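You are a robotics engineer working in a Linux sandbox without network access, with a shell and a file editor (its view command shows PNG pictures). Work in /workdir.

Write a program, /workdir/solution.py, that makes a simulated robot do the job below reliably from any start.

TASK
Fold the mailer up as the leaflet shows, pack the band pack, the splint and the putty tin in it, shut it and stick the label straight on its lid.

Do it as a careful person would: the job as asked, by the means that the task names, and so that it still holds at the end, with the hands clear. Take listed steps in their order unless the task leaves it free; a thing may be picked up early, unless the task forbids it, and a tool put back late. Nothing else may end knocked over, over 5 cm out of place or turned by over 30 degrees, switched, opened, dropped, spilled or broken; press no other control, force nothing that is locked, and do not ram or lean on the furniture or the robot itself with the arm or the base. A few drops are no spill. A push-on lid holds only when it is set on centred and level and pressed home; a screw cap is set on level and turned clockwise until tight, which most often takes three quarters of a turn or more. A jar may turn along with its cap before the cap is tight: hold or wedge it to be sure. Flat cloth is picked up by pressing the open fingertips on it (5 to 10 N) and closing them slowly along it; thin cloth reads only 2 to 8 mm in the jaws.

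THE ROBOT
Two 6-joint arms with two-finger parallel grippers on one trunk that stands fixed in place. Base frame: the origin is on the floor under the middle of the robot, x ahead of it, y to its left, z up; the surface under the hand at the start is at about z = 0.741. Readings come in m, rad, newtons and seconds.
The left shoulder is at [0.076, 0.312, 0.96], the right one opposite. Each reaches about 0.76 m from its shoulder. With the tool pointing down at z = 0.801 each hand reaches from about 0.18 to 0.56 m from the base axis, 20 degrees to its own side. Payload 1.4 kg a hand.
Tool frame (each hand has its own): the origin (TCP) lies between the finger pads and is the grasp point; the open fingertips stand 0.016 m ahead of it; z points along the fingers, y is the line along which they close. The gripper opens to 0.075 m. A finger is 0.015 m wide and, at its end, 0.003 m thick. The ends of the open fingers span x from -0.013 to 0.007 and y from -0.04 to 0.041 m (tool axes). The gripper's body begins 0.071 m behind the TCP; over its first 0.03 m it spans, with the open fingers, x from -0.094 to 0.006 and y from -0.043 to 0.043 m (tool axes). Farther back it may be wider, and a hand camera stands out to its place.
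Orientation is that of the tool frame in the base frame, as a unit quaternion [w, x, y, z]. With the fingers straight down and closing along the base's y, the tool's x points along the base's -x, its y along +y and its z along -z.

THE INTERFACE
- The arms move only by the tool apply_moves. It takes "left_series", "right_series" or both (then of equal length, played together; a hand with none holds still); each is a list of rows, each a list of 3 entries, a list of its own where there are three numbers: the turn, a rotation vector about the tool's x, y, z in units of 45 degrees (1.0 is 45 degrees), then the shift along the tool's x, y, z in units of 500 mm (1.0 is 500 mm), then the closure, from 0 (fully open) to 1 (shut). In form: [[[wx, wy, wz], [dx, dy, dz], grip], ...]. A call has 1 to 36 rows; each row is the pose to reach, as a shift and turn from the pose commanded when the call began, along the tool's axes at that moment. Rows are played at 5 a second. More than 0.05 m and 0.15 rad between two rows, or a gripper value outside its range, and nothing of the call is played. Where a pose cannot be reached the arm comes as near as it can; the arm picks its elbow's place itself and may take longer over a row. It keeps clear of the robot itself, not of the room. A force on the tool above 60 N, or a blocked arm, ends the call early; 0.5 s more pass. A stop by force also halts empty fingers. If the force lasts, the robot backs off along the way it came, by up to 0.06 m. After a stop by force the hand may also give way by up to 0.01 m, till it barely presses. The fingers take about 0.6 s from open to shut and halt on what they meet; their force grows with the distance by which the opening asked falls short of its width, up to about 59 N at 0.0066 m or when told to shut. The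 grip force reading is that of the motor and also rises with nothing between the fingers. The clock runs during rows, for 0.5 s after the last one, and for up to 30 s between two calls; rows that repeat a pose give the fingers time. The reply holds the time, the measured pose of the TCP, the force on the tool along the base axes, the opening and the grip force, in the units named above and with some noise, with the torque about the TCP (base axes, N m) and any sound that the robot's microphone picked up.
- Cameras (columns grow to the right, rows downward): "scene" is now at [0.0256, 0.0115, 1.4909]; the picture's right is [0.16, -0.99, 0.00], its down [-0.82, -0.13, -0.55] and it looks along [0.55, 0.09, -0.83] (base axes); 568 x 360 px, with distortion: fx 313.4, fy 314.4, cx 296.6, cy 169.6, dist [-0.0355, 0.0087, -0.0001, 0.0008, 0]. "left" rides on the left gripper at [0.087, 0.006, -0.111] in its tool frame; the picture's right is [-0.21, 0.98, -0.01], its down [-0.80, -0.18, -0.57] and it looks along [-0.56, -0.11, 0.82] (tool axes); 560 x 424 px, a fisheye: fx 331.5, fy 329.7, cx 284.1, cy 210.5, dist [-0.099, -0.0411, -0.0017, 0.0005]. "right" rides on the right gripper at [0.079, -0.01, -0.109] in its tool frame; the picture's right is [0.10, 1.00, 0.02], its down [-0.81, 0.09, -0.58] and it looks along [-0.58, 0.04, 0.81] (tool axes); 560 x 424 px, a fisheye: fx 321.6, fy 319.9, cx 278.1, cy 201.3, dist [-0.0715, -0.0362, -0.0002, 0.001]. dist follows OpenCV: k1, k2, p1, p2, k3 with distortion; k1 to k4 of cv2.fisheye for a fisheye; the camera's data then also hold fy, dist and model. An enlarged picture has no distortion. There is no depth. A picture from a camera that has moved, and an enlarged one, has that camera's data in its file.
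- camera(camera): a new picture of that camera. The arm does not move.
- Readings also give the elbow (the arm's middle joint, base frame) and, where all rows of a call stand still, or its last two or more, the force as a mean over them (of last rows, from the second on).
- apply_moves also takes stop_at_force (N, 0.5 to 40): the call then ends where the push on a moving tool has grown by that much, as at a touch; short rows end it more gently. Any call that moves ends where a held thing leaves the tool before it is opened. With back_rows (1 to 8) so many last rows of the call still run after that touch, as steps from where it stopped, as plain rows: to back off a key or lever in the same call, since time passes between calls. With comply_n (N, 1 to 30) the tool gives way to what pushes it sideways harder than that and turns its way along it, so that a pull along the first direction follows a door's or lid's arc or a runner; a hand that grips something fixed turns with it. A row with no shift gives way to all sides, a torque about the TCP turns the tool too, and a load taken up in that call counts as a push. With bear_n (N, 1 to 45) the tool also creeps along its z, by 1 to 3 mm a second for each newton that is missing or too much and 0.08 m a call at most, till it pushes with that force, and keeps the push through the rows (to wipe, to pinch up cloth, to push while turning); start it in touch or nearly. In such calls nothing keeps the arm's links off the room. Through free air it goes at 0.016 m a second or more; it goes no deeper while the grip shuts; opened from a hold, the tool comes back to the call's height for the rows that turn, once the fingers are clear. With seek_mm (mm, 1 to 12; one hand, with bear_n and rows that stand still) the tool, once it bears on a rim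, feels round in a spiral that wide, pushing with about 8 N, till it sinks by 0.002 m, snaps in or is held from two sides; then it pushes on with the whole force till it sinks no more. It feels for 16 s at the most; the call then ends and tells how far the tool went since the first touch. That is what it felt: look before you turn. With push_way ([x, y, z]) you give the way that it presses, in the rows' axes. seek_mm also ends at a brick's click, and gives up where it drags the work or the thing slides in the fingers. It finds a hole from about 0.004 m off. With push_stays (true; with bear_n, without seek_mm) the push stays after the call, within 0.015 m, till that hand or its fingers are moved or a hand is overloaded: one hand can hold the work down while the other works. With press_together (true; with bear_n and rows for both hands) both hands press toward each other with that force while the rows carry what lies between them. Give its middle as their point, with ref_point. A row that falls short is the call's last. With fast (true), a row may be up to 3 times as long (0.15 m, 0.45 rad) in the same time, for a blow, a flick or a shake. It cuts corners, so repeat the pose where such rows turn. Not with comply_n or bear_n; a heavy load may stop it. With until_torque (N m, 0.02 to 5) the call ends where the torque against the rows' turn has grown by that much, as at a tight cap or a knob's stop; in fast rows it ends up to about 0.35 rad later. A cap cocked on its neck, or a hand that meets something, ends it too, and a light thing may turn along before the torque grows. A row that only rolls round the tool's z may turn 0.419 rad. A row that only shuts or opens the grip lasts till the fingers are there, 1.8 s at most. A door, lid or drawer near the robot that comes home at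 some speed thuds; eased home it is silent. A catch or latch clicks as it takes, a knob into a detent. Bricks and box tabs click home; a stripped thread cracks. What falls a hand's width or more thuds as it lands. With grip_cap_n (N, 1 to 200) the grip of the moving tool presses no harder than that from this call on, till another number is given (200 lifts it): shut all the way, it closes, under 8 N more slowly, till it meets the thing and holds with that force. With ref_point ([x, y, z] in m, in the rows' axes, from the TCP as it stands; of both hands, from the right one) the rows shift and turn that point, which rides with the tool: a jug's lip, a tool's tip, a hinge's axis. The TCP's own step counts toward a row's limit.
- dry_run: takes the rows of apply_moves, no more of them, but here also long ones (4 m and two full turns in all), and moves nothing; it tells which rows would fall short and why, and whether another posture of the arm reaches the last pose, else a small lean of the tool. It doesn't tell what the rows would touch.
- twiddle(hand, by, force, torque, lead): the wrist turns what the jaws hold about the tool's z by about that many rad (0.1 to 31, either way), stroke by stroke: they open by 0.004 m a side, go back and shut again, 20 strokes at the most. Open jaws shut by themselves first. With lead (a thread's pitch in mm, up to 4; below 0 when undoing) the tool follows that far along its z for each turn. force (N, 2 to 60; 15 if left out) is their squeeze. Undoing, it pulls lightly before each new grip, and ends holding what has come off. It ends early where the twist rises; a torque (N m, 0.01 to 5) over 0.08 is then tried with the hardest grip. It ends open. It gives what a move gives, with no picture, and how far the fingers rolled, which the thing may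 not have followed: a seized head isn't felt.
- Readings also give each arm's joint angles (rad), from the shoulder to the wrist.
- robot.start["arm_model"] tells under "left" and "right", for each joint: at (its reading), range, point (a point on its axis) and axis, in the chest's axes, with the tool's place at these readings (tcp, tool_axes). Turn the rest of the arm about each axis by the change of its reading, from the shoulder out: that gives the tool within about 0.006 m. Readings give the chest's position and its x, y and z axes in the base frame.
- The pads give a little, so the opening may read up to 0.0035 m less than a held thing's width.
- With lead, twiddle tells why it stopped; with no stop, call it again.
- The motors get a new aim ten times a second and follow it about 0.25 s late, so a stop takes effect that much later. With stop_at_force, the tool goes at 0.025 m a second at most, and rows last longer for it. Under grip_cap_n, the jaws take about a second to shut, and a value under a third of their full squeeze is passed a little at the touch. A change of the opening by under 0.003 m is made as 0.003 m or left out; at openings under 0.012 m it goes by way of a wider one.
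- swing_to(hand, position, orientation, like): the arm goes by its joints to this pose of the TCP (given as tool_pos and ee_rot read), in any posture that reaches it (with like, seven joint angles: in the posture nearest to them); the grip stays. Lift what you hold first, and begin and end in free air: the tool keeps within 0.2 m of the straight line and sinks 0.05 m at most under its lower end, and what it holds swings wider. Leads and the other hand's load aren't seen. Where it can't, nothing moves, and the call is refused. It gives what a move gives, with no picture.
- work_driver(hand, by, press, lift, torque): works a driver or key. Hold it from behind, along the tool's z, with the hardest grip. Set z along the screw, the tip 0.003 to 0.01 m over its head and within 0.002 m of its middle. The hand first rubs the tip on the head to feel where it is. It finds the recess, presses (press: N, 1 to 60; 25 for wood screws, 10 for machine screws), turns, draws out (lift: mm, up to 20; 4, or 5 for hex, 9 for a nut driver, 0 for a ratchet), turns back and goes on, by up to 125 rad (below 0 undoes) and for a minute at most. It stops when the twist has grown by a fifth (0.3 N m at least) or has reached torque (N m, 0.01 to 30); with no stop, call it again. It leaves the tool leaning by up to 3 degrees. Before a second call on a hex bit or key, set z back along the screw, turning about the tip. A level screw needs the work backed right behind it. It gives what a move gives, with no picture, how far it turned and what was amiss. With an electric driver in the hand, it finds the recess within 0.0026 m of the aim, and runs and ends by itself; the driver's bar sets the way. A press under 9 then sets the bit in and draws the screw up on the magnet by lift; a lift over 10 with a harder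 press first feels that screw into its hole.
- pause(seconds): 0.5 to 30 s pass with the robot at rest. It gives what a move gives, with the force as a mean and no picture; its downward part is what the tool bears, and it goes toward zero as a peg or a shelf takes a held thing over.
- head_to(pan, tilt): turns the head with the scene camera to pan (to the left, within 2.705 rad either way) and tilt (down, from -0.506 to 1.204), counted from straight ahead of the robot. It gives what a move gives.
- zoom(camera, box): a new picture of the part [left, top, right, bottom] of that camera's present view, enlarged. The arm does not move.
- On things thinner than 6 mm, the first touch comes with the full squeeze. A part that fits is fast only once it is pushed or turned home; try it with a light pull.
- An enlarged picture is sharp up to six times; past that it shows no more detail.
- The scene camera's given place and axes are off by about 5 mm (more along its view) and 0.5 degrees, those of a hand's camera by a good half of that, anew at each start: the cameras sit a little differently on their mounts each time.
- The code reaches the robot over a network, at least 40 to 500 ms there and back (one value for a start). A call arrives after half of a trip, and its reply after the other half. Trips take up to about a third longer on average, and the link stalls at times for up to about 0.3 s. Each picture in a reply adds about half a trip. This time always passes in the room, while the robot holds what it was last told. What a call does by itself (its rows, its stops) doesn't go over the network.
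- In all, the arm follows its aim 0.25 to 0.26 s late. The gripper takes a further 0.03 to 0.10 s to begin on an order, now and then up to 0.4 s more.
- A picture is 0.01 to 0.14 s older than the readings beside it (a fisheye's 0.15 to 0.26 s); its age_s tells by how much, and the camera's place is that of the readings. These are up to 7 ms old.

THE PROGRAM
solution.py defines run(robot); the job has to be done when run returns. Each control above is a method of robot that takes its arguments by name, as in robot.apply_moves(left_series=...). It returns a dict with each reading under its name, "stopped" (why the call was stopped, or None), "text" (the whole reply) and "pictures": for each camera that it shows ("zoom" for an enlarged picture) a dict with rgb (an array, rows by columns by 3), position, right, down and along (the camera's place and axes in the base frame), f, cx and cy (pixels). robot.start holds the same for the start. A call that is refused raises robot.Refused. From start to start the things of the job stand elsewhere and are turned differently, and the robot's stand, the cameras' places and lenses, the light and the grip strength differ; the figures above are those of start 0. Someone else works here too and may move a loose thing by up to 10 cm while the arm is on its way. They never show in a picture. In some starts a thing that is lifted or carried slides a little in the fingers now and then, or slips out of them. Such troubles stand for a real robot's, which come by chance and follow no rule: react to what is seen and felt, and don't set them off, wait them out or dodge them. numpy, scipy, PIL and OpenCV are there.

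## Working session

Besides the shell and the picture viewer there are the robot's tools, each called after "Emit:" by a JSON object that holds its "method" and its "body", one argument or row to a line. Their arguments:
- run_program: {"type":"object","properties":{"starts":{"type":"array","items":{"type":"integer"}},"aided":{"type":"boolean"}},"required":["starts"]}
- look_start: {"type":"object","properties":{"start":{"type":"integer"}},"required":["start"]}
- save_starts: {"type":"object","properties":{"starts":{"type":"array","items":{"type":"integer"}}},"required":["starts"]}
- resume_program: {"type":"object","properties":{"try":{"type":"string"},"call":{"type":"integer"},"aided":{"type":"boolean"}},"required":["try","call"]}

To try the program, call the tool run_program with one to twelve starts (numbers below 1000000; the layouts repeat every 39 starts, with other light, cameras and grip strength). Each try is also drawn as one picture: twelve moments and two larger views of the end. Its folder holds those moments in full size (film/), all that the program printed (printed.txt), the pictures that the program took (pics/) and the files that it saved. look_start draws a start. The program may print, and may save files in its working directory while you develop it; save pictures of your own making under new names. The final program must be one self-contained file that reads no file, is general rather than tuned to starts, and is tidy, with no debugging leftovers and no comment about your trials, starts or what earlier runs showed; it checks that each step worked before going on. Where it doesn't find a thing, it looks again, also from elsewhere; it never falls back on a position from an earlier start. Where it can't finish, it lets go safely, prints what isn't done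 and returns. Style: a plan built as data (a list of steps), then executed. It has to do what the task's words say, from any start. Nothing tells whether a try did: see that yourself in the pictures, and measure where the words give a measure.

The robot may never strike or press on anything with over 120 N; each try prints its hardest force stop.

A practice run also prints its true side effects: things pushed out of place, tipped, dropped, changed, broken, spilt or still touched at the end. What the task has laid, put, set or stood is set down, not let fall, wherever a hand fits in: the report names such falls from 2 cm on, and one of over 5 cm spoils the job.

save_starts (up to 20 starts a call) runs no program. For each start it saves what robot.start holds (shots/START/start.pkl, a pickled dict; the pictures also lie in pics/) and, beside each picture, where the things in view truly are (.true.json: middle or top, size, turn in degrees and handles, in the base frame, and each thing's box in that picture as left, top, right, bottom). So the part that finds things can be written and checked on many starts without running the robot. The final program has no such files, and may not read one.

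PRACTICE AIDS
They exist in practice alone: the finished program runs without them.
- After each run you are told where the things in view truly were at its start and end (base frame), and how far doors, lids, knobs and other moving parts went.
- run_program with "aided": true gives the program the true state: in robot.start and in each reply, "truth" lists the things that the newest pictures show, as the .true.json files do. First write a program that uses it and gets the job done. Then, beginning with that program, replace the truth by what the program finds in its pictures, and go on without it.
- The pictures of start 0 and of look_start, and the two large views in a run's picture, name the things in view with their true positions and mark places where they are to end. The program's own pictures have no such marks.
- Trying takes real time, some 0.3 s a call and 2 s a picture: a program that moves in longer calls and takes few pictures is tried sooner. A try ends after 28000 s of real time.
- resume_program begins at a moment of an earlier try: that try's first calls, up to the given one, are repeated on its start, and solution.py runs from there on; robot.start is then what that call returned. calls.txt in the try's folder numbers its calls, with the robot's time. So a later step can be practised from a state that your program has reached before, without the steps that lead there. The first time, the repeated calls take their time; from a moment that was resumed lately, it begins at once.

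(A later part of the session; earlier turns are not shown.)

View /workdir/tmp/m.png

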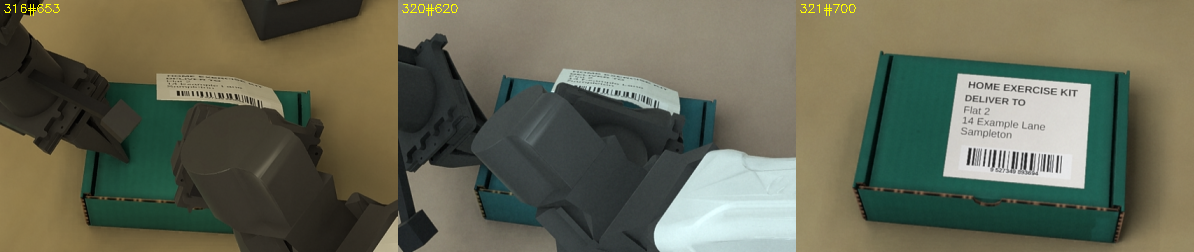

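```bash
cd /workdir && W=200 sh g.sh 154_start323 "pack the band" 60 | grep -v "^ *[0-9]*/[0-9]* lag" | head -48; grep ITEM runs/154_start323/log.txt | tail -4 | cut -c1-120
```

```text
STEP [954s #437] pack the band pack (0)
 CARRY band pack [344 544 748] -0 to [402 -16 757] 7
 SEEN [391 36 748] -83 |
 SEEN [390 36 748] -83 |
STEP [985s #459] pack the splint (0)
 CARRY splint [391 438 748] 1 to [388 94 756] 7
 SEEN [391 36 748] -83 |
 SEEN [391 36 748] -83 |
STEP [1014s #480] pack the putty tin (0)
 CARRY putty tin [347 -398 748] -0 to [398 40 751] 7
 SEEN [391 36 748] -83 |
 SEEN [391 36 748] -83 |
STEP [1044s #501] bend the lid's wings (0)
 SEEN [390 35 748] -82 | Lw=48 Rw=51
STEP [1080s #513] bend the tuck flap (0)
 DRAG 2 to [410 40 748] -90, got to [410 40 748] -90
 SEEN [407 41 748] -90 | Lw=48 Rw=51
 SEEN [407 41 748] -90 | tuck=43 Lw=48 Rw=50
STEP [1143s #539] fold the tuck flap (0)
 SEEN [409 40 748] -90 | lid=3 tuck=74 Lw=48 Rw=50
STEP [1186s #555] fold the left wing (0)
 SEEN [409 36 748] -91 | tuck=74 Lw=92 Rw=50
STEP [1230s #573] fold the right wing (0)
 SEEN [410 37 748] -91 | tuck=74 Lw=89 Rw=88
STEP [1272s #589] shut the lid (0)
 LID 12: tip[-19 29 163] box[-6 5 -3] lid 9 tuck 118
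 MOVED mailer [4 0 0] 1 
 LID 72: tip[-20 -27 86] box[-6 9 -3] lid 70 tuck 139
 MOVED mailer [-7 -1 0] 1 
 LID 90: tip[-20 -58 58] box[-6 2 -3] lid 91 tuck 89
 LID 60: tip[-21 -47 178] box[-7 1 -3] lid 78 tuck 99
 SEEN [408 37 748] -91 | lid=82
STEP [1310s #602] press the lid home (0)
 SEEN [406 39 748] -91 | lid=83
STEP [1330s #608] press the lid home (1)
 SEEN [404 42 748] -91 | lid=83
STEP [1354s #614] press the lid home (2)
 SEEN [402 42 748] -91 | lid=83
STEP [1388s #620] stick the label on (0)
 LABEL [600 -363 823] -67 dz4.4
 hanging [425 27 870] -97.0 45
 SEEN [402 42 748] -91 | lid=83
PRINT Could not stick the label on: the mailer is not to be seen @is_labelled>find_mailer>search.
STEP [1484s #668] stick the label on (1)
 SEEN [402 42 748] -91 | lid=83
PRINT Could not stick the label on: the mailer is not to be seen @is_labelled>find_mailer>search.
STEP [1496s #689] stick the label on (2)
 SEEN [402 42 748] -91 | lid=83
  ITEM band pack [344 544 748] -0 err[-0 -7] -1.1 size[79 47 18] [80 47 18] tilt 0 in [-531 -311 0] 114
  ITEM band pack [403 -16 751] 8 err[-7 -6] 0.3 size[81 48 18] [80 47 18] tilt 0 in [54 6 3] 91
  ITEM splint [389 91 751] 7 err[-3 -5] -0.1 size[65 39 17] [65 39 19] tilt 0 in [-55 5 3] 90
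  ITEM putty tin [396 38 751] -5 err[-5 -6] -68.4 size[47 47 17] [49 49 18] tilt 0 in [-2 6 3] 77
```

```bash
cd /workdir && for d in runs/15[04]_*; do if grep -q "LID 90" $d/log.txt; then echo $(basename $d | cut -c1-3,10-) $(grep -B1 -m1 "shut the lid (0" $d/log.txt | head -1 | sed -E 's/.*\|//; s/ [LR](o|t|i|fe|be)=[-0-9(!)]+//g') $(grep -m4 "   LID " $d/log.txt | sed -E 's/.*LID ([0-9]+):.*box[^]]*\]/|/; s/lid //; s/ tuck /,/'); fi; done; python3 tools/pic.py 154_start323:590,603 154_start320:590,603 cols=4 scale=.62 crop=60,0,520,360; cat exp/l3.py exp/l4.py | head -40
```

```text
150276 tuck=77 Lw=89 Rw=87 | 10,118 | 76,125 | 91,89 | 91,89
150279 tuck=69 Lw=88 Rw=89 | 18,85 | 78,74 | 87,48 | 54,55
150280 lid=6 tuck=76 Lw=89 Rw=94 | 17,120 | 73,135 | 91,89 | 91,89
150291 lid=9 tuck=72 Lw=90 Rw=92 | 21,112 | 75,126 | 79,99 | 49,74
150296 tuck=70 Lw=87 Rw=90 | 9,116 | 70,144 | 91,89 | 91,89
150298 tuck=76 Lw=85 Rw=89 | 13,115 | 75,131 | 91,89 | 91,89
150304 tuck=66 Lw=87 Rw=88 | 17,71 | 78,70 | 87,48 | 54,54
150308 tuck=75 Lw=89 Rw=89 | 8,119 | 71,136 | 91,89 | 91,89
150309 tuck=74 Lw=88 Rw=90 | 8,118 | 73,138 | 91,89 | 91,89
150311 tuck=65 Lw=86 Rw=96 | 11,107 | 76,124 | 91,89 | 91,89
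154316 tuck=81 Lw=90 Rw=91 | 8,120 | 70,139 | 91,89 | 91,89
154320 tuck=67 Lw=87 Rw=85 | 15,112 | 73,123 | 91,89 | 91,89
154321 tuck=72 Lw=86 Rw=95 | 8,118 | 70,140 | 91,89 | 91,89
154323 tuck=74 Lw=89 Rw=88 | 9,118 | 70,139 | 91,89 | 78,99
154324 tuck=74 Lw=89 Rw=89 | 8,116 | 71,138 | 91,89 | 91,89
154326 tuck=74 Lw=92 Rw=91 | 12,118 | 72,137 | 91,88 | 91,88
154333 tuck=79 Lw=88 Rw=93 | 6,120 | 71,140 | 91,89 | 91,89
def tell(b,tag):
    b.rig.grip('right',b.arms['right'].closure);T=TRUE_ANGLES
    log(f" {tag}: tip{b.tip('left')} F{b.mailer[:3,:3].T@b.arms['left'].force} o{b.arms['left'].opening*1e3:.0f} box{b.mailer[:3,:3].T@(np.array(TRUTH['mailer']['centre'])-b.mailer[:3,3])*1e3}",*(SHORT[n]+' %.1f'%T[n]+'?'*(n not in FRESH) for n in ('lid','tuck','front','back') if n in T))
def go(b):
    UNTIL.append('shut the lid');b.attempts.clear();execute(b,PLAN)
    @wrapped(Bench,'play')
    def _(old,b,st,**k):
        for i in range(len(st.stops)):
            old(b,st[i:i+1],**k)
            tell(b,'%.0f/%.0f f%.1f'%(st.stops[i].angles['lid'],st.stops[i].angles['tuck'],np.linalg.norm(st.stops[i].force)))
    shut_lid(b,0);b.step_back();find_mailer(b)
def tell(b,tag):
    shot(b,(0,20,130),.13);T=TRUE_ANGLES
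    log(f" {tag}: tip{b.tip('left')} F{b.mailer[:3,:3].T@b.arms['left'].force} o{b.arms['left'].opening*1e3:.0f} box{b.mailer[:3,:3].T@(np.array(TRUTH['mailer']['centre'])-b.mailer[:3,3])*1e3} #{NOW[1]}",*(SHORT[n]+' %.1f'%T[n]+'?'*(n not in FRESH) for n in ('lid','tuck','back') if n in T))
def go(b):
    UNTIL.append('shut the lid');b.attempts.clear();execute(b,PLAN)
    log(b.angles['lid'],b.angles['tuck']);tell(b,'before')
    st=b.plan('left',lid_lowering('left',b.angles));b.begin(st);tell(b,'above')
    for i in range(1,5):
        b.play(st[i:i+1]);T=inverse(b.mailer)@st.poses[i]
        tell(b,'%.0f/%.0f f%.1f'%(st.stops[i].angles['lid'],st.stops[i].angles['tuck'],np.linalg.norm(st.stops[i].force))+f" want{apply(T,TIP)*1e3} z{T[:3,2]*100} x{T[:3,0]*100}")
        b.rig.robot.camera(camera='left')
    b.settle(st[:5],3);tell(b,'settled')
```

View /workdir/tmp/m.png

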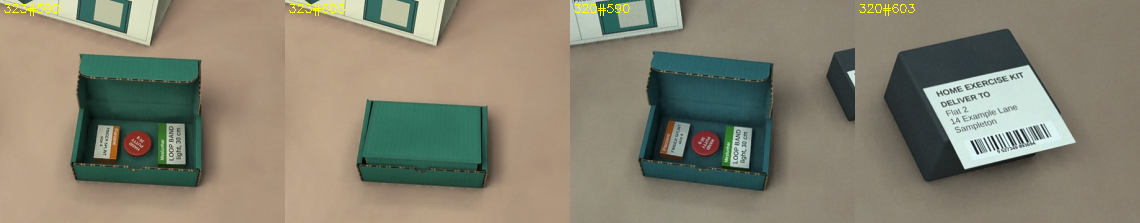

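```bash
cd /workdir && sed -n 1,125p exp/dev.py | cut -c1-220 | grep -nE "UNTIL|VERB|def state|def shot|FRESH|heard|sound|click" | head -20; tail -5 runs/154_start323/printed.txt | cut -c1-300
cat > exp/m1.py <<'E'
def tell(b,tag):
    shot(b,(0,0,60),.13);T=TRUE_ANGLES
    log(f" {tag}: tip{b.tip('left')} F{b.mailer[:3,:3].T@b.arms['left'].force}",*(SHORT[n]+' %.1f'%T[n]+'?'*(n not in FRESH) for n in ('lid','tuck','back','front','left wing','right wing') if n in T),re.findall(r'[^.\n]*(?:click|thud|sound)[^.\n]*',b.rig.heard)[:2]);b.rig.heard=''
def go(b):
    UNTIL.append('shut the lid');b.attempts.clear();execute(b,PLAN)
    tell(b,'before')
    @wrapped(Bench,'play')
    def _(old,b,*st,**k):
        old(b,*st,**k);tell(b,'%.0f'%st[0].stops[-1].angles['lid'])
    shut_lid(b,0);b.step_back();find_mailer(b);tell(b,'after')
    def stop(angle, press=0.0, off=0,y=236):
        return on_panel("lid", -10, y, {**b.angles, "lid": angle}, off, like=near(2, (0.2, 0.15, -1), 30),force=-press * EZ, without=("lid", "tuck"), speed=0.05)
    st=b.plan('left',[stop(78,off=35),stop(78),stop(85,2.5),stop(90,2.5),stop(90,11),stop(90,20),stop(90,11),stop(90,3),stop(90),stop(90,off=10),stop(90,off=20),stop(90,off=95)])
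    b.begin(st)
    for i in range(1,12): b.play(st[i:i+1])
    b.step_back();tell(b,'end')
E
sh r.sh 154_start323 539 m1
```

```text
6:NOW=[0,0];FELL=[];UNTIL=[]
14:TRUTH={};TRUE_ANGLES={};FRESH=set()
16:    if r.get('truth'): FRESH.clear()
19:        if 'now' in t and t['name'][7:] in TRUE_NAMES: TRUE_ANGLES[TRUE_NAMES[t['name'][7:]]]=t['now'];FRESH.add(TRUE_NAMES[t['name'][7:]])
37:        if c and not VERB[0] and (math.dist(c['centre'],d['centre'])>.004 or abs(c['yaw']-d['yaw'])>2) and not (n!='mailer' and re.search('carry|label',callers(14))) and not (n=='mailer' and re.search('slide|drag',caller
55:        if n in b.locked_creases() and (n not in FRESH or abs(a-t)<4): continue
56:        if abs(a)>2.5 or n in FRESH and abs(t)>4: s+=f" {k}={a:.0f}"+(f"(!{t:.0f})" if n in FRESH and abs(a-t)>4 else '')
98:def state(b,tag,*hands):
102:    log(s,' '.join(f"{SHORT[n]}={a:.0f}" for n,a in TRUE_ANGLES.items() if n in FRESH and abs(a-b.seen[n])>5))
103:VERB=[0];SHOT=[]
106:    n=len(sts[0].stops);step=VERB[0] or n
110:        if VERB[0] or not k and n>5: state(self,f"{i+len(ps[0].stops)}/{n} lag"+''.join(f"{self.mailer[:3,:3].T@self.short_of(p)*1000}" for p in ps),*[p.hand for p in ps],*(self.holds if not VERB[0] or HOLDS else ()))
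112:def shot(b,p=(0,0,30),w=.16): b.eyes.close_up(apply(b.mailer,np.array(p)*MM),w,w*.7)
```

Emit:
{"method": "resume_program", "body": {
  "try": "154_start323",
  "call": 539,
  "aided": true
}}

```text
start 323: the program ran to its end; ended at 1337 s after 109 calls; force stops 0; side effects: none; picture: runs/156_start323/film.png
truly, at the start (base frame, m): mailer middle [0.41, -0.058, 0.745], turned -108.0 degrees; band pack middle [0.538, 0.242, 0.753], turned -97.0 degrees; mailer inside top [0.414, -0.06, 0.747], turned -108.0 degrees; splint middle [0.329, 0.233, 0.753], turned 97.0 degrees; putty tin middle [0.356, -0.394, 0.753], turned 56.0 degrees; label middle [0.609, -0.357, 0.819], turned -66.0 degrees; mailer right outer wall middle [0.369, -0.187, 0.745], turned to 0.0 degrees (shut 90.0, open 0.0); mailer right wall top middle [0.359, -0.22, 0.745], turned to 0.0 degrees (shut 90.0, open 0.0); mailer right inner wall middle [0.348, -0.253, 0.745], turned to 0.0 degrees (shut 90.0, open 0.0); mailer right front ear middle [0.284, -0.152, 0.745], turned to -0.0 degrees (shut 90.0, open 0.0); mailer front wall middle [0.322, -0.03, 0.745], turned to 0.0 degrees (shut 90.0, open 0.0); mailer right back ear middle [0.459, -0.208, 0.745], turned to 0.0 degrees (shut 90.0, open 0.0); mailer left front ear middle [0.362, 0.091, 0.745], turned to -0.0 degrees (shut 90.0, open 0.0); mailer back wall middle [0.499, -0.087, 0.745], turned to -0.0 degrees (shut 90.0, open 0.0); mailer left outer wall middle [0.451, 0.07, 0.745], turned to 0.0 degrees (shut 90.0, open 0.0); mailer right lid wing middle [0.552, -0.225, 0.745], turned to 0.0 degrees (shut 90.0, open 0.0)
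truly, at the end (base frame, m): mailer middle [0.414, 0.043, 0.745], turned -91.0 degrees; band pack middle [0.422, -0.015, 0.756], turned 1.0 degrees; mailer inside top [0.418, 0.043, 0.747], turned -91.0 degrees; splint middle [0.421, 0.099, 0.756], turned 179.0 degrees; putty tin middle [0.42, 0.046, 0.756], turned 54.0 degrees; label middle [0.609, -0.357, 0.819], turned -66.0 degrees; mailer left wall top middle [0.415, 0.143, 0.809], turned to 79.9 degrees (shut 90.0, open 0.0); mailer left front ear middle [0.38, 0.144, 0.776], turned to 89.6 degrees (shut 90.0, open 0.0); mailer left lid wing middle [0.411, 0.136, 0.796], turned to 88.8 degrees (shut 90.0, open 0.0); mailer left outer wall middle [0.415, 0.147, 0.777], turned to 89.6 degrees (shut 90.0, open 0.0); mailer left inner wall middle [0.415, 0.14, 0.778], turned to 99.4 degrees (shut 90.0, open 0.0); label feeder middle [0.643, -0.342, 0.781], turned -66.0 degrees; mailer right wall top middle [0.413, -0.057, 0.809], turned to 80.6 degrees (shut 90.0, open 0.0)
truly, parts that move: mailer right outer wall turns from 90 (shut) to 0 (open) degrees: 0 at the start, -0.1 to 93.7 on the way, 89.6 at the end; mailer right wall top turns from 90 (shut) to 0 (open) degrees: 0 at the start, 0 to 80.6 on the way, 80.6 at the end; mailer right inner wall turns from 90 (shut) to 0 (open) degrees: 0 at the start, 0 to 108.4 on the way, 98.6 at the end; mailer right front ear turns from 90 (shut) to 0 (open) degrees: -0 at the start, -17.6 to 144.9 on the way, 89.5 at the end; mailer front wall turns from 90 (shut) to 0 (open) degrees: 0 at the start, 0 to 144.5 on the way, 89.2 at the end; mailer right back ear turns from 90 (shut) to 0 (open) degrees: 0 at the start, -25.2 to 146.3 on the way, 89.6 at the end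; mailer left front ear turns from 90 (shut) to 0 (open) degrees: -0 at the start, -17.6 to 147.2 on the way, 89.6 at the end; mailer back wall turns from 90 (shut) to 0 (open) degrees: -0 at the start, -0.5 to 143.7 on the way, 91.1 at the end
```

```bash
cd /workdir; W=200 sh g.sh 156_start323 "fold the right" 60 | grep -v "^ *[0-9]*/[0-9]* lag" | grep -v " LID "
```

```text
STEP [1234s #580] fold the right wing (0)
 SEEN [414 37 748] -91 | tuck=72 Lw=89 Rw=90
END [1277s #597] real 238
 before: tip[-411 -150 237] F[1 -1 -2] lid -0.8? tuck 70.5? B 89.9? F 89.2? Lw 88.2 Rw 89.8? []
 13: tip[-19 29 165] F[1 3 4] lid 10.2 tuck 117.8 B 91.2 F 89.4 Lw 88.2 Rw 89.8 []
 13: tip[-20 26 158] F[-1 -4 3] lid 10.3 tuck 125.3 B 91.2 F 89.4 Lw 88.2 Rw 89.8 []
 13: tip[-20 27 159] F[0 0 2] lid 10.1 tuck 125.3 B 91.2 F 89.4 Lw 88.2 Rw 89.8 []
 13: tip[-21 27 159] F[-0 -1 4] lid 10.0 tuck 125.6 B 91.2 F 89.4 Lw 88.2 Rw 89.8 []
 MOVED mailer [4 -1 0] 1 
 72: tip[-19 -27 86] F[0 1 3] lid 69.3 tuck 141.4 B 91.2 F 89.4 Lw 88.6 Rw 89.8 []
 72: tip[-20 -29 82] F[0 -0 3] lid 71.4 tuck 140.7 B 91.2 F 89.4 Lw 88.6 Rw 89.8 []
 72: tip[-20 -28 83] F[-1 -0 3] lid 71.5 tuck 140.6 B 91.2 F 89.4 Lw 88.6 Rw 89.8 []
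 72: tip[-20 -28 83] F[0 -0 2] lid 71.5 tuck 140.6 B 91.2 F 89.4 Lw 88.6 Rw 89.8 []
 MOVED mailer [-6 0 0] -1 
 90: tip[-19 -58 59] F[1 0 11] lid 91.0 tuck 88.6 B 91.2 F 89.2 Lw 89.1 Rw 89.8? []
 60: tip[-22 -48 179] F[-1 -1 0] lid 77.0 tuck 99.7 B 91.2? F 89.2 Lw 88.8 Rw 89.8 []
 SEEN [411 37 748] -91 | lid=81
 after: tip[-409 -149 235] F[1 -1 -1] lid 77.0? tuck 99.7? B 91.2? F 89.2? Lw 88.8 Rw 89.8? []
 78: tip[-9 -48 91] F[3 4 1] lid 77.7 tuck 99.3 B 91.1? F 89.2 Lw 88.8 Rw 89.8 []
 85: tip[-10 -51 74] F[0 1 1] lid 86.0 tuck 93.4 B 91.1? F 89.3 Lw 88.9 Rw 89.8 []
 90: tip[-10 -51 65] F[1 0 1] lid 90.4 tuck 89.2 B 91.2 F 89.2 Lw 89.1 Rw 89.8 []
 90: tip[-11 -53 63] F[-1 1 9] lid 91.0 tuck 88.6 B 91.2 F 89.2 Lw 89.1 Rw 89.8? []
 90: tip[-11 -54 62] F[-1 -1 18] lid 91.0 tuck 88.6 B 91.2 F 89.2 Lw 89.1 Rw 89.8? []
 90: tip[-11 -52 63] F[-1 0 8] lid 91.0 tuck 88.6 B 91.2 F 89.2 Lw 89.1 Rw 89.8? []
 90: tip[-11 -51 64] F[-0 -0 0] lid 91.0 tuck 88.6 B 91.2 F 89.2 Lw 89.1 Rw 89.8? []
 90: tip[-10 -49 69] F[2 3 0] lid 88.9 tuck 90.7 B 91.1 F 89.2 Lw 89.0 Rw 89.8 []
 90: tip[-9 -50 79] F[3 3 -2] lid 83.8 tuck 95.2 B 91.1? F 89.2 Lw 88.9 Rw 89.8 []
 90: tip[-10 -50 88] F[0 -1 -0] lid 79.0 tuck 98.6 B 91.1? F 89.2 Lw 88.8 Rw 89.8 []
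 90: tip[-11 -51 163] F[-0 -1 -0] lid 79.0 tuck 98.6 B 91.1? F 89.2 Lw 88.8 Rw 89.8 []
 end: tip[-411 -149 235] F[-2 4 2] lid 79.0? tuck 98.6? B 91.1? F 89.2? Lw 88.8 Rw 89.8? []
```

```bash
cd /workdir && python3 - <<'E'
import pickle,glob,re
for f in sorted(glob.glob('runs/1[45]*/**/bads.pkl',recursive=True)):
    B=[e for e in pickle.load(open(f,'rb')) if e['guesses'][-1]['lid']>60]
    if B:
        T={}
        for e in B[:2][::-1]: T.update(e['truth'])
        L=open(f.split('/')[0]+'/'+f.split('/')[1]+'/log.txt').read()
        def after(s,k):
            m=re.findall(s+r' \(\d\).*?\n(.*?)STEP',L,re.S);m=m and re.findall(k+r'=(\d+)',m[0]);return m[-1] if m else '-'
        print(f.split('/')[1][:3],f.split('/')[1][9:],*[f"{n[:1]+n[-4:] if ' ' in n else n} {T.get(n)}" for n in ('lid','tuck','front','back','left wing','right wing')],'| F',after('stand the front wall up',' F'),'B',after('stand the back wall up',' B'),'w',after("bend the lid's wings",'Lw'),'t',after('bend the tuck flap','tuck'),after('fold the tuck flap','tuck'))
E
```

```text
140 42 lid 8.6 tuck 172.0 front 89.4 back 89.7 lwing 91.1 rwing 91.0 | F - B - w - t - -
141 42 lid 37.2 tuck 97.1 front 89.4 back None lwing 90.9 rwing None | F - B - w - t - -
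142 42 lid None tuck None front None back None lwing 91.2 rwing None | F - B - w - t - -
143 197 lid None tuck 38.8 front None back None lwing 89.9 rwing 90.5 | F 89 B 90 w 51 t 46 -
143 200 lid 54.5 tuck 34.1 front None back None lwing 90.0 rwing None | F 88 B 88 w 50 t 38 -
143 202 lid None tuck 1.4 front None back None lwing 89.8 rwing None | F 88 B 86 w 52 t 100 -
146 234 lid 40.0 tuck 39.1 front 89.4 back 91.2 lwing None rwing 91.6 | F 88 B 88 w 51 t 110 -
146 236 lid 39.8 tuck 36.7 front 89.4 back 91.2 lwing None rwing 91.4 | F 86 B 86 w 50 t 110 -
146 239 lid None tuck 41.9 front 89.5 back None lwing 69.7 rwing 92.1 | F 86 B 93 w 50 t 106 -
146 244 lid None tuck None front None back None lwing 90.4 rwing None | F 88 B 88 w 50 t 39 100
146 252 lid 63.0 tuck 103.6 front 89.3 back None lwing 89.0 rwing None | F 86 B 89 w 50 t 35 97
146 254 lid None tuck None front None back None lwing 89.9 rwing None | F 90 B 92 w 51 t 41 97
146 257 lid None tuck 103.2 front None back None lwing 90.8 rwing None | F 88 B 92 w 49 t 37 105
146 261 lid None tuck 103.7 front None back None lwing 89.5 rwing None | F 89 B 90 w 51 t 38 101
146 265 lid 39.6 tuck 38.2 front 89.4 back None lwing None rwing 91.2 | F 88 B 88 w 49 t 106 -
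146 270 lid None tuck -21.0 front None back None lwing 88.2 rwing 91.9 | F 87 B 87 w 50 t 110 -
147 261 lid None tuck None front None back None lwing 88.6 rwing None | F - B - w 49 t 38 103
148 261 lid None tuck None front None back None lwing 89.1 rwing None | F - B - w 49 t 38 77
149 261 lid None tuck None front None back None lwing 89.1 rwing None | F - B - w 51 t 37 79
150 276 lid None tuck None front None back None lwing 89.2 rwing None | F 91 B 89 w 51 t 42 76
150 279 lid None tuck 55.1 front None back None lwing 88.2 rwing None | F 86 B 87 w 50 t 34 69
150 280 lid None tuck None front None back None lwing 89.1 rwing None | F 90 B 90 w 50 t 34 75
150 291 lid None tuck None front None back None lwing 89.8 rwing 90.3 | F 87 B 89 w 48 t 37 72
150 296 lid None tuck None front None back None lwing 89.1 rwing None | F - B 88 w 50 t 38 41
150 298 lid None tuck None front None back None lwing 89.1 rwing None | F 91 B 92 w 50 t 41 76
150 304 lid None tuck 53.5 front None back None lwing 88.2 rwing None | F 86 B 87 w 51 t 38 67
150 308 lid None tuck None front None back None lwing 89.1 rwing None | F 93 B 91 w 50 t 40 75
150 309 lid 91.0 tuck 88.6 front 89.2 back None lwing 89.1 rwing None | F 92 B 91 w 51 t 39 74
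150 311 lid 91.0 tuck 88.6 front 89.2 back None lwing 89.1 rwing None | F 88 B 86 w 49 t 38 67
153 279 lid None tuck None front None back None lwing 89.4 rwing None | F - B - w - t 43 79
154 313 lid None tuck None front None back None lwing None rwing None | F 67 B 89 w - t - -
154 316 lid None tuck None front None back None lwing 90.1 rwing 90.0 | F 88 B 88 w 50 t 43 72
154 320 lid None tuck None front None back None lwing 89.1 rwing None | F 85 B 84 w 48 t 45 69
154 321 lid None tuck None front None back None lwing 89.1 rwing None | F 87 B 85 w 49 t 45 72
154 323 lid None tuck None front None back None lwing 89.0 rwing None | F 86 B 83 w 48 t 43 74
154 324 lid 91.0 tuck None front None back None lwing 89.1 rwing None | F 92 B 90 w 48 t 45 74
154 326 lid None tuck None front None back None lwing 91.6 rwing None | F 92 B 92 w 48 t 43 75
154 333 lid None tuck None front None back None lwing 89.1 rwing 93.3 | F 90 B 87 w 51 t 44 70
156 323 lid None tuck None front None back None lwing 88.8 rwing None | F - B - w - t - 71
```

```bash
cd /workdir && python3 - <<'E'
import sys;sys.path.insert(0,'tools')
from ed import *
sub('shut.py','def lid_lowering(hand, angles):','NIP = [140, 75, 142, 156]\n\n\ndef lid_lowering(hand, angles):','bench.angles, 140, 75, 5','bench.angles, NIP[0], NIP[1], 5','stop(angle, 142,','stop(angle, NIP[2],','bench.angles, 156, 95','bench.angles, NIP[3], 95')
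E
head -3 exp/m1.py > exp/m2.py; cat >> exp/m2.py <<'E'
def go(b):
    NIP[:]=122,64,125,146
    UNTIL.append('shut the lid');b.attempts.clear()
    for s in PLAN:
        if 'wing' in s.what and 'fold' in s.what: s.goal=78
    execute(b,PLAN)
    tell(b,'before')
    @wrapped(Bench,'play')
    def _(old,b,*st,**k):
        old(b,*st,**k);tell(b,'%.0f'%st[0].stops[-1].angles['lid'])
    shut_lid(b,0);b.step_back();find_mailer(b);tell(b,'after')
    if b.angles['lid']>86: return
    st=b.plan('left',lid_pressing(b.angles))
    for k in range(2):
        b.play(b.begin(st)[:-2])
        for _ in range(2): b.rig.wait(30)
        b.play(st[-2:])
E
sh r.sh 154_start323 539 m2
```

```text
(no output)
```

Emit:
{"method": "resume_program", "body": {
  "try": "154_start323",
  "call": 539,
  "aided": true
}}

```text
start 323: the program ran to its end; ended at 1452 s after 93 calls; force stops 0; side effects: none; picture: runs/157_start323/film.png
truly, at the start (base frame, m): mailer middle [0.41, -0.058, 0.745], turned -108.0 degrees; band pack middle [0.538, 0.242, 0.753], turned -97.0 degrees; mailer inside top [0.414, -0.06, 0.747], turned -108.0 degrees; splint middle [0.329, 0.233, 0.753], turned 97.0 degrees; putty tin middle [0.356, -0.394, 0.753], turned 56.0 degrees; label middle [0.609, -0.357, 0.819], turned -66.0 degrees; mailer right outer wall middle [0.369, -0.187, 0.745], turned to 0.0 degrees (shut 90.0, open 0.0); mailer right wall top middle [0.359, -0.22, 0.745], turned to 0.0 degrees (shut 90.0, open 0.0); mailer right inner wall middle [0.348, -0.253, 0.745], turned to 0.0 degrees (shut 90.0, open 0.0); mailer right front ear middle [0.284, -0.152, 0.745], turned to -0.0 degrees (shut 90.0, open 0.0); mailer front wall middle [0.322, -0.03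, 0.745], turned to 0.0 degrees (shut 90.0, open 0.0); mailer right back ear middle [0.459, -0.208, 0.745], turned to 0.0 degrees (shut 90.0, open 0.0); mailer left front ear middle [0.362, 0.091, 0.745], turned to -0.0 degrees (shut 90.0, open 0.0); mailer back wall middle [0.499, -0.087, 0.745], turned to -0.0 degrees (shut 90.0, open 0.0); mailer left outer wall middle [0.451, 0.07, 0.745], turned to 0.0 degrees (shut 90.0, open 0.0); mailer right lid wing middle [0.552, -0.225, 0.745], turned to 0.0 degrees (shut 90.0, open 0.0)
truly, at the end (base frame, m): mailer middle [0.413, 0.044, 0.745], turned -90.0 degrees; band pack middle [0.422, -0.015, 0.756], turned 1.0 degrees; mailer inside top [0.417, 0.044, 0.747], turned -90.0 degrees; splint middle [0.418, 0.1, 0.756], turned 180.0 degrees; putty tin middle [0.418, 0.046, 0.756], turned 55.0 degrees; label middle [0.609, -0.357, 0.819], turned -66.0 degrees; mailer lid middle [0.414, 0.044, 0.816], turned to 80.9 degrees (shut 90.0, open 0.0); mailer tuck flap middle [0.354, 0.044, 0.797], turned to 97.3 degrees (shut 90.0, open 0.0); mailer left wall top middle [0.413, 0.144, 0.808], turned to 87.3 degrees (shut 90.0, open 0.0); mailer front wall middle [0.351, 0.044, 0.776], turned to 89.2 degrees (shut 90.0, open 0.0); mailer left lid wing middle [0.41, 0.136, 0.793], turned to 88.8 degrees (shut 90.0, open 0.0); mailer left front ear middle [0.379, 0.144, 0.776], turned to 89.5 degrees (shut 90.0, open 0.0); mailer left inner wall middle [0.413, 0.14, 0.778], turned to 92.1 degrees (shut 90.0, open 0.0); mailer left outer wall middle [0.413, 0.147, 0.777], turned to 89.6 degrees (shut 90.0, open 0.0); mailer right wall top middle [0.413, -0.057, 0.808], turned to 87.6 degrees (shut 90.0, open 0.0); mailer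 right lid wing middle [0.409, -0.049, 0.793], turned to 88.8 degrees (shut 90.0, open 0.0)
truly, parts that move: mailer right outer wall turns from 90 (shut) to 0 (open) degrees: 0 at the start, 0 to 89.6 on the way, 89.6 at the end; mailer right wall top turns from 90 (shut) to 0 (open) degrees: 0 at the start, 0 to 87.6 on the way, 87.6 at the end; mailer right inner wall turns from 90 (shut) to 0 (open) degrees: 0 at the start, 0 to 98.6 on the way, 98.6 at the end; mailer right front ear turns from 90 (shut) to 0 (open) degrees: -0 at the start, -0 to -0 on the way, -0 at the end; mailer front wall turns from 90 (shut) to 0 (open) degrees: 0 at the start, 0 to 89.5 on the way, 89.2 at the end; mailer right back ear turns from 90 (shut) to 0 (open) degrees: 0 at the start, 0 to 0 on the way, 0 at the end; mailer left front ear turns from 90 (shut) to 0 (open) degrees: -0 at the start, -0 to 89.6 on the way, 89.5 at the end; mailer back wall turns from 90 (shut) to 0 (open) degrees: -0 at the start, -0 to 91.2 on the way, 91.2 at the end
```

```bash
cd /workdir; W=200 sh g.sh 157_start323 "fold the" 60 | grep -v "^ *[0-9]*/[0-9]* lag" | grep -v " LID "
```

```text
STEP [1148s #547] fold the tuck flap (0)
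 SEEN [410 40 748] -90 | lid=3 tuck=65 Lw=48 Rw=50
STEP [1190s #563] fold the left wing (0)
 SEEN [413 38 748] -91 | tuck=65 Lw=80 Rw=50
STEP [1232s #579] fold the right wing (0)
 SEEN [417 38 748] -90 | tuck=66 Lw=81 Rw=79
END [1275s #596] real 262
 before: tip[-411 -149 237] F[2 -4 -3] lid -0.6? tuck 64.5? B 90.0? F 89.2? Lw 80.4 Rw 80.4 []
 MOVED mailer [4 -1 0] -1 
 19: tip[-19 17 163] F[-1 -1 7] lid 22.8 tuck 103.9 B 91.2 F 89.4 Lw 80.5 Rw 80.5 []
 MOVED mailer [4 1 0] 0 
 19: tip[-21 17 156] F[2 4 8] lid 21.5 tuck 112.5 B 91.2 F 89.4 Lw 80.4 Rw 80.4 []
 MOVED mailer [-9 -1 0] 1 
 >> stopped in row 4 (left hand): the held thing left the tool 
 72: tip[-20 -33 85] F[3 1 2] lid 67.4 tuck 135.0 B 91.2 F 89.4 Lw 88.5 Rw 88.5 []
 72: tip[-19 -34 83] F[0 1 3] lid 68.8 tuck 134.2 B 91.2 F 89.4 Lw 88.5 Rw 88.5 []
 90: tip[-19 -59 58] F[1 1 11] lid 91.0 tuck 88.6 B 91.2 F 89.2 Lw 89.1 Rw 89.1 []
 60: tip[-22 -48 176] F[-1 -2 -2] lid 79.7 tuck 98.1 B 91.2? F 89.2 Lw 88.8 Rw 88.8 []
 SEEN [410 37 748] -91 | lid=84 Lw=81(!89)
 after: tip[-412 -146 235] F[1 -1 -2] lid 79.7? tuck 98.1? B 91.2? F 89.2? Lw 88.8 Rw 88.8? []
 90: tip[-27 -45 63] F[2 4 11] lid 91.0 tuck 88.6 B 91.2 F 89.2 Lw 89.1 Rw 89.1 []
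 90: tip[-24 -41 162] F[-0 -0 -1] lid 91.0 tuck 88.7 B 91.2 F 89.2 Lw 89.1 Rw 89.1? []
 90: tip[-29 -48 63] F[-0 2 12] lid 91.0 tuck 88.6 B 91.2 F 89.2 Lw 89.1 Rw 89.1 []
 90: tip[-25 -43 163] F[1 0 -1] lid 80.9 tuck 97.3 B 91.2? F 89.2 Lw 88.8 Rw 88.8 []
```

```bash
cd /workdir && head -3 exp/m1.py > exp/m3.py; cat >> exp/m3.py <<'E'
def go(b):
    NIP[:]=132,70,136,150
    UNTIL.append('shut the lid');b.attempts.clear()
    for s in PLAN:
        if 'wing' in s.what and 'fold' in s.what: s.goal=78
    execute(b,PLAN)
    tell(b,'before')
    shut_lid(b,0);b.step_back();find_mailer(b);tell(b,'after')
    def trial(y,x,shear,press,speed,dwell):
        def stop(angle, press=0.0, off=0,shear=0,speed=.05):
            return on_panel("lid", x, y, {**b.angles, "lid": angle}, off, like=near(2, (0.2, 0.15, -1), 30),force=-press * EZ+shear*EY, without=("lid", "tuck"), speed=speed)
        st=b.plan('left',[stop(78,off=25),stop(78),stop(90,2.5),stop(90,press,0,shear),stop(90,2,0,shear*.6,speed),stop(90,0,4,shear*.3,speed),stop(78,off=25)])
        b.play(b.begin(st)[:3]);b.rig.wait(dwell);F=b.mailer[:3,:3].T@b.arms['left'].force;b.play(st[4:]);b.rig.wait(2);shot(b,(0,0,60),.13)
        m=TRUTH['mailer'];log('T',y,x,shear,press,speed,dwell,'F',F,'lid %.1f'%TRUE_ANGLES['lid']+'?'*('lid' not in FRESH),np.array(m['centre'][:2])*1e3,m['yaw'])
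        b.mailer=level(*(np.array(m['centre'][:2])+OFF),b.mailer[2,3],m['yaw']*DEG)
    OFF=b.mailer[:2,3]-TRUTH['mailer']['centre'][:2]
    for y in (236,215,185):
        for shear in (-2,0,2):
            trial(y,-15,shear,11,.05,2)
    for a in ((228,-25,0,11,.01,2),(228,-25,0,11,.2,2),(228,-70,0,11,.05,2),(228,40,0,11,.05,2),(160,-15,0,18,.05,2),(228,-25,0,11,.05,30),(228,-25,-2,11,.05,30),(200,-25,0,11,.05,30)): trial(*a)
    b.step_back()
E
sh r.sh 154_start323 539 m3
```

```text
(no output)
```

Emit:
{"method": "resume_program", "body": {
  "try": "154_start323",
  "call": 539,
  "aided": true
}}

```text
start 323: the program ran to its end; ended at 1599 s after 175 calls; force stops 0; side effects: none; picture: runs/158_start323/film.png
truly, at the start (base frame, m): mailer middle [0.41, -0.058, 0.745], turned -108.0 degrees; band pack middle [0.538, 0.242, 0.753], turned -97.0 degrees; mailer inside top [0.414, -0.06, 0.747], turned -108.0 degrees; splint middle [0.329, 0.233, 0.753], turned 97.0 degrees; putty tin middle [0.356, -0.394, 0.753], turned 56.0 degrees; label middle [0.609, -0.357, 0.819], turned -66.0 degrees; mailer right outer wall middle [0.369, -0.187, 0.745], turned to 0.0 degrees (shut 90.0, open 0.0); mailer right wall top middle [0.359, -0.22, 0.745], turned to 0.0 degrees (shut 90.0, open 0.0); mailer right inner wall middle [0.348, -0.253, 0.745], turned to 0.0 degrees (shut 90.0, open 0.0); mailer right front ear middle [0.284, -0.152, 0.745], turned to -0.0 degrees (shut 90.0, open 0.0); mailer front wall middle [0.322, -0.03, 0.745], turned to 0.0 degrees (shut 90.0, open 0.0); mailer right back ear middle [0.459, -0.208, 0.745], turned to 0.0 degrees (shut 90.0, open 0.0); mailer left front ear middle [0.362, 0.091, 0.745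], turned to -0.0 degrees (shut 90.0, open 0.0); mailer back wall middle [0.499, -0.087, 0.745], turned to -0.0 degrees (shut 90.0, open 0.0); mailer left outer wall middle [0.451, 0.07, 0.745], turned to 0.0 degrees (shut 90.0, open 0.0); mailer right lid wing middle [0.552, -0.225, 0.745], turned to 0.0 degrees (shut 90.0, open 0.0)
truly, at the end (base frame, m): mailer middle [0.383, 0.056, 0.745], turned -89.0 degrees; band pack middle [0.395, -0.003, 0.756], turned 2.0 degrees; mailer inside top [0.387, 0.056, 0.747], turned -89.0 degrees; splint middle [0.391, 0.111, 0.756], turned -180.0 degrees; putty tin middle [0.392, 0.058, 0.756], turned 56.0 degrees; label middle [0.609, -0.357, 0.819], turned -66.0 degrees; mailer left wall top middle [0.382, 0.156, 0.809], turned to 79.9 degrees (shut 90.0, open 0.0); mailer left front ear middle [0.347, 0.155, 0.776], turned to 89.6 degrees (shut 90.0, open 0.0); mailer left lid wing middle [0.378, 0.148, 0.795], turned to 88.8 degrees (shut 90.0, open 0.0); mailer left outer wall middle [0.382, 0.159, 0.777], turned to 89.6 degrees (shut 90.0, open 0.0); mailer left inner wall middle [0.382, 0.152, 0.778], turned to 99.4 degrees (shut 90.0, open 0.0); label feeder middle [0.643, -0.342, 0.781], turned -66.0 degrees; mailer tuck flap middle [0.324, 0.055, 0.799], turned to 98.2 degrees (shut 90.0, open 0.0)
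truly, parts that move: mailer right outer wall turns from 90 (shut) to 0 (open) degrees: 0 at the start, 0 to 89.6 on the way, 89.6 at the end; mailer right wall top turns from 90 (shut) to 0 (open) degrees: 0 at the start, 0 to 80.7 on the way, 80.7 at the end; mailer right inner wall turns from 90 (shut) to 0 (open) degrees: 0 at the start, 0 to 98.6 on the way, 98.6 at the end; mailer right front ear turns from 90 (shut) to 0 (open) degrees: -0 at the start, -0 to 89.5 on the way, 89.5 at the end; mailer front wall turns from 90 (shut) to 0 (open) degrees: 0 at the start, 0 to 89.4 on the way, 89.2 at the end; mailer right back ear turns from 90 (shut) to 0 (open) degrees: 0 at the start, 0 to 0 on the way, 0 at the end; mailer left front ear turns from 90 (shut) to 0 (open) degrees: -0 at the start, -0 to 89.6 on the way, 89.6 at the end; mailer back wall turns from 90 (shut) to 0 (open) degrees: -0 at the start, -0 to 91.2 on the way, 91.1 at the end
```

```bash
cd /workdir; grep -E "^T |before|after|LID|CRASH|Error" runs/158_start323/log.txt | cut -c1-150
```

```text
 before: tip[-412 -149 237] F[-1 1 0] lid -0.7? tuck 70.5? B 90.0? F 89.2? Lw 83.1 Rw 83.9 []
   LID 15: tip[-18 27 164] box[-6 7 -3] lid 10 tuck 117
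   LID 72: tip[-19 -28 86] box[-5 4 -3] lid 67 tuck 141
   LID 90: tip[-19 -60 59] box[-5 -3 -3] lid 91 tuck 89
   LID 60: tip[-21 -47 178] box[-5 -3 -3] lid 79 tuck 99
 after: tip[-410 -142 235] F[-2 2 1] lid 78.9? tuck 98.6? B 91.2? F 89.2? Lw 88.8 Rw 88.8? []
T 236 -15 -2 11 0.05 2 F [-1 2 9] lid 79.4 [406 46] -90.0
T 236 -15 0 11 0.05 2 F [-0 -0 8] lid 79.7 [405 46] -90.0
T 236 -15 2 11 0.05 2 F [1 -1 10] lid 80.8 [405 46] -90.0
T 215 -15 -2 11 0.05 2 F [1 2 11] lid 79.9 [399 47] -91.0
T 215 -15 0 11 0.05 2 F [1 1 10] lid 80.9 [398 48] -90.0
T 215 -15 2 11 0.05 2 F [-1 -2 10] lid 79.5 [400 47] -91.0
T 185 -15 -2 11 0.05 2 F [-0 1 10] lid 79.7 [395 48] -90.0
T 185 -15 0 11 0.05 2 F [0 1 10] lid 79.5 [394 48] -90.0
T 185 -15 2 11 0.05 2 F [-1 -2 10] lid 79.7 [394 48] -90.0
T 228 -25 0 11 0.01 2 F [-1 -0 10] lid 80.4 [393 49] -90.0
T 228 -25 0 11 0.2 2 F [0 -0 11] lid 79.6 [391 50] -90.0
T 228 -70 0 11 0.05 2 F [-0 1 10] lid 80.8 [390 51] -90.0
T 228 40 0 11 0.05 2 F [-0 0 10] lid 80.4 [389 52] -90.0
T 160 -15 0 18 0.05 2 F [-1 1 17] lid 79.8 [389 51] -90.0
T 228 -25 0 11 0.05 30 F [1 0 10] lid 80.8 [387 53] -90.0
T 228 -25 -2 11 0.05 30 F [2 2 11] lid 79.8 [383 55] -89.0
T 200 -25 0 11 0.05 30 F [-0 -1 10] lid 79.6 [383 56] -89.0
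```

```bash
cd /workdir && python3 - <<'E'
import sys;sys.path.insert(0,'tools')
from ed import *
sub('shut.py','NIP = [140, 75, 142, 156]','NIP = [124, 66, 130, 147, 39, 19]','max(lid - 24, -12)','max(lid - NIP[5], -12)','(3 + 32 * math','(3 + NIP[4] * math','"tuck", 32)','"tuck", NIP[4])',
'''[stop(73, 136, (0.6, 2.5), 15, 24), stop(76, 128, (0.6, 3), 29, 45), stop(83, 128, (0.4, 4), 29, 52),
               stop(90, 128, (0, 5), 29, 59), stop(90, 128, (0, 12), 29, 59), stop(90, 128, (0, 0), 29, 59),
               stop(60, 128, (0, 0), 37, 29, 70)])''','''[stop(73, 126, (0.6, 2.5), 9, 28), stop(76, 122, (0.6, 3), 22, 50), stop(83, 122, (0.4, 4), 22, 57),
               stop(90, 122, (0, 5), 22, 64), stop(90, 122, (0, 12), 22, 64), stop(90, 122, (0, 0), 22, 64),
               stop(60, 122, (0, 0), 30, 34, 70)])''','bench.settle(stroke[:10], 2)','bench.settle(stroke[:10], 2, 1)','min(4, (b - tuck) / 9)','min(4, (b - tuck) / 11)')
E
head -3 exp/m1.py > exp/m4.py; cat >> exp/m4.py <<'E'
def go(b):
    UNTIL.append('shut the lid');b.attempts.clear()
    for s in PLAN:
        if 'wing' in s.what and 'fold' in s.what: s.goal=78
    execute(b,PLAN)
    tell(b,'before')
    st=b.plan('left',lid_lowering('left',b.angles));log('cost',st.cost,[apply(inverse(b.mailer)@T,TIP)*1e3 for T in st.poses[[4,9]]])
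    shut_lid(b,0);b.step_back();find_mailer(b);tell(b,'after')
    for k in range(5):
        st=b.plan('left',lid_pressing(b.angles));b.play(b.begin(st)[:-2]);b.rig.wait(30 if k==2 else 2);b.play(st[-2:]);b.rig.wait(2);tell(b,'pressed')
E
sh r.sh 154_start323 539 m4; sh p.sh <<E
for r in ('154_start323','154_start320','154_start316','154_start324','154_start326','154_start333','154_start321','150_start309','150_start311'):
    b=rsnap(r,'shut the lid');b.angles['tuck']=65
    try: st=b.plan('left',lid_lowering('left',b.angles));print(r,pstr(b.mailer),round(st.cost,1))
    except Trouble as e: print(r,pstr(b.mailer),e)
E
```

```text
154_start323 [410 37 748] -91 7.1
154_start320 [412 33 754] -95 18.7
154_start316 [404 -3 751] -91 6.8
154_start324 [407 70 744] -86 5.9
154_start326 [387 38 743] -90 5.7
154_start333 [396 8 754] -92 6.8
154_start321 [411 37 743] -91 6.9
150_start309 [404 80 748] -93 9.2
150_start311 [430 71 759] -93 13.5
```

Emit:
{"method": "resume_program", "body": {
  "try": "154_start323",
  "call": 539,
  "aided": true
}}

```text
start 323: the program ran to its end; ended at 1403 s after 98 calls; force stops 0; side effects: none; picture: runs/159_start323/film.png
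truly, at the start (base frame, m): mailer middle [0.41, -0.058, 0.745], turned -108.0 degrees; band pack middle [0.538, 0.242, 0.753], turned -97.0 degrees; mailer inside top [0.414, -0.06, 0.747], turned -108.0 degrees; splint middle [0.329, 0.233, 0.753], turned 97.0 degrees; putty tin middle [0.356, -0.394, 0.753], turned 56.0 degrees; label middle [0.609, -0.357, 0.819], turned -66.0 degrees; mailer right outer wall middle [0.369, -0.187, 0.745], turned to 0.0 degrees (shut 90.0, open 0.0); mailer right wall top middle [0.359, -0.22, 0.745], turned to 0.0 degrees (shut 90.0, open 0.0); mailer right inner wall middle [0.348, -0.253, 0.745], turned to 0.0 degrees (shut 90.0, open 0.0); mailer right front ear middle [0.284, -0.152, 0.745], turned to -0.0 degrees (shut 90.0, open 0.0); mailer front wall middle [0.322, -0.03, 0.745], turned to 0.0 degrees (shut 90.0, open 0.0); mailer right back ear middle [0.459, -0.208, 0.745], turned to 0.0 degrees (shut 90.0, open 0.0); mailer left front ear middle [0.362, 0.091, 0.745], turned to -0.0 degrees (shut 90.0, open 0.0); mailer back wall middle [0.499, -0.087, 0.745], turned to -0.0 degrees (shut 90.0, open 0.0); mailer left outer wall middle [0.451, 0.07, 0.745], turned to 0.0 degrees (shut 90.0, open 0.0); mailer right lid wing middle [0.552, -0.225, 0.745], turned to 0.0 degrees (shut 90.0, open 0.0)
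truly, at the end (base frame, m): mailer middle [0.402, 0.049, 0.745], turned -89.0 degrees; band pack middle [0.413, -0.011, 0.756], turned 3.0 degrees; mailer inside top [0.406, 0.049, 0.747], turned -89.0 degrees; splint middle [0.405, 0.103, 0.756], turned -179.0 degrees; putty tin middle [0.41, 0.05, 0.756], turned 56.0 degrees; label middle [0.609, -0.357, 0.819], turned -66.0 degrees; mailer lid middle [0.403, 0.049, 0.82], turned to 77.5 degrees (shut 90.0, open 0.0); mailer tuck flap middle [0.344, 0.048, 0.804], turned to 99.5 degrees (shut 90.0, open 0.0); mailer left wall top middle [0.4, 0.149, 0.808], turned to 87.3 degrees (shut 90.0, open 0.0); mailer left lid wing middle [0.396, 0.141, 0.797], turned to 88.7 degrees (shut 90.0, open 0.0); mailer front wall middle [0.34, 0.048, 0.776], turned to 89.2 degrees (shut 90.0, open 0.0); mailer left front ear middle [0.366, 0.148, 0.776], turned to 89.5 degrees (shut 90.0, open 0.0); mailer left inner wall middle [0.4, 0.145, 0.778], turned to 92.1 degrees (shut 90.0, open 0.0); mailer left outer wall middle [0.4, 0.152, 0.777], turned to 89.6 degrees (shut 90.0, open 0.0); mailer right wall top middle [0.403, -0.051, 0.808], turned to 87.6 degrees (shut 90.0, open 0.0); mailer right lid wing middle [0.399, -0.044, 0.797], turned to 88.7 degrees (shut 90.0, open 0.0)
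truly, parts that move: mailer right outer wall turns from 90 (shut) to 0 (open) degrees: 0 at the start, 0 to 89.6 on the way, 89.6 at the end; mailer right wall top turns from 90 (shut) to 0 (open) degrees: 0 at the start, 0 to 87.6 on the way, 87.6 at the end; mailer right inner wall turns from 90 (shut) to 0 (open) degrees: 0 at the start, 0 to 98.6 on the way, 98.6 at the end; mailer right front ear turns from 90 (shut) to 0 (open) degrees: -0 at the start, -0 to -0 on the way, -0 at the end; mailer front wall turns from 90 (shut) to 0 (open) degrees: 0 at the start, 0 to 89.5 on the way, 89.2 at the end; mailer right back ear turns from 90 (shut) to 0 (open) degrees: 0 at the start, 0 to 0 on the way, 0 at the end; mailer left front ear turns from 90 (shut) to 0 (open) degrees: -0 at the start, -0 to 89.5 on the way, 89.5 at the end; mailer back wall turns from 90 (shut) to 0 (open) degrees: -0 at the start, -0 to 91.2 on the way, 91.2 at the end
```

```bash
cd /workdir; grep -E "cost|before|after|LID|CRASH|Error|pressed|>>|MOVED" runs/159_start323/log.txt | cut -c1-150
```

```text
   MOVED putty tin [1156s] [4 0 0] 0 work_flap>clamp_front>clamp>grip
   MOVED splint [1162s] [0 0 0] 360 begin>travel>follow
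   MOVED splint [1253s] [0 0 -1] -360 
 before: tip[-410 -145 235] F[1 -3 -3] lid -0.7? tuck 65.5? B 89.9? F 89.2? Lw 81.3 Rw 81.0? []
cost 7.133059122961062 [array([-20, 14, 152]), array([-20, -29, 79])]
   LID 19: tip[-18 16 153] box[-4 2 -3] lid 13 tuck 122
   MOVED splint [1289s] [0 2 0] 360 
   LID 72: tip[-21 -28 81] box[-6 -1 -3] lid 67 tuck 139
   MOVED mailer [1293s] [-6 -1 0] 0 
   MOVED band pack [1293s] [-5 0 0] 0 
   MOVED splint [1293s] [-6 0 0] -360 
   MOVED putty tin [1293s] [-6 -1 0] 0 
   LID 90: tip[-19 -58 59] box[-6 -7 -3] lid 91 tuck 89
   LID 60: tip[-21 -46 176] box[-6 -7 -3] lid 74 tuck 101
 after: tip[-408 -135 235] F[-0 -1 -1] lid 73.7? tuck 101.2? B 91.2? F 89.2? Lw 88.7 Rw 88.7? []
 pressed: tip[-25 -42 162] F[-1 -0 0] lid 78.2 tuck 99.1 B 91.2? F 89.2 Lw 88.8 Rw 88.8 []
 pressed: tip[-25 -42 163] F[0 -1 -1] lid 77.4 tuck 99.5 B 91.2? F 89.2 Lw 88.7 Rw 88.7 []
 pressed: tip[-25 -43 163] F[0 -0 -1] lid 77.5 tuck 99.4 B 91.2? F 89.2 Lw 88.7 Rw 88.7 []
 pressed: tip[-26 -42 163] F[0 -1 -1] lid 77.9 tuck 99.2 B 91.2? F 89.2 Lw 88.8 Rw 88.8 []
 pressed: tip[-26 -41 163] F[-0 1 -1] lid 77.5 tuck 99.5 B 91.2? F 89.2 Lw 88.7 Rw 88.7 []
```

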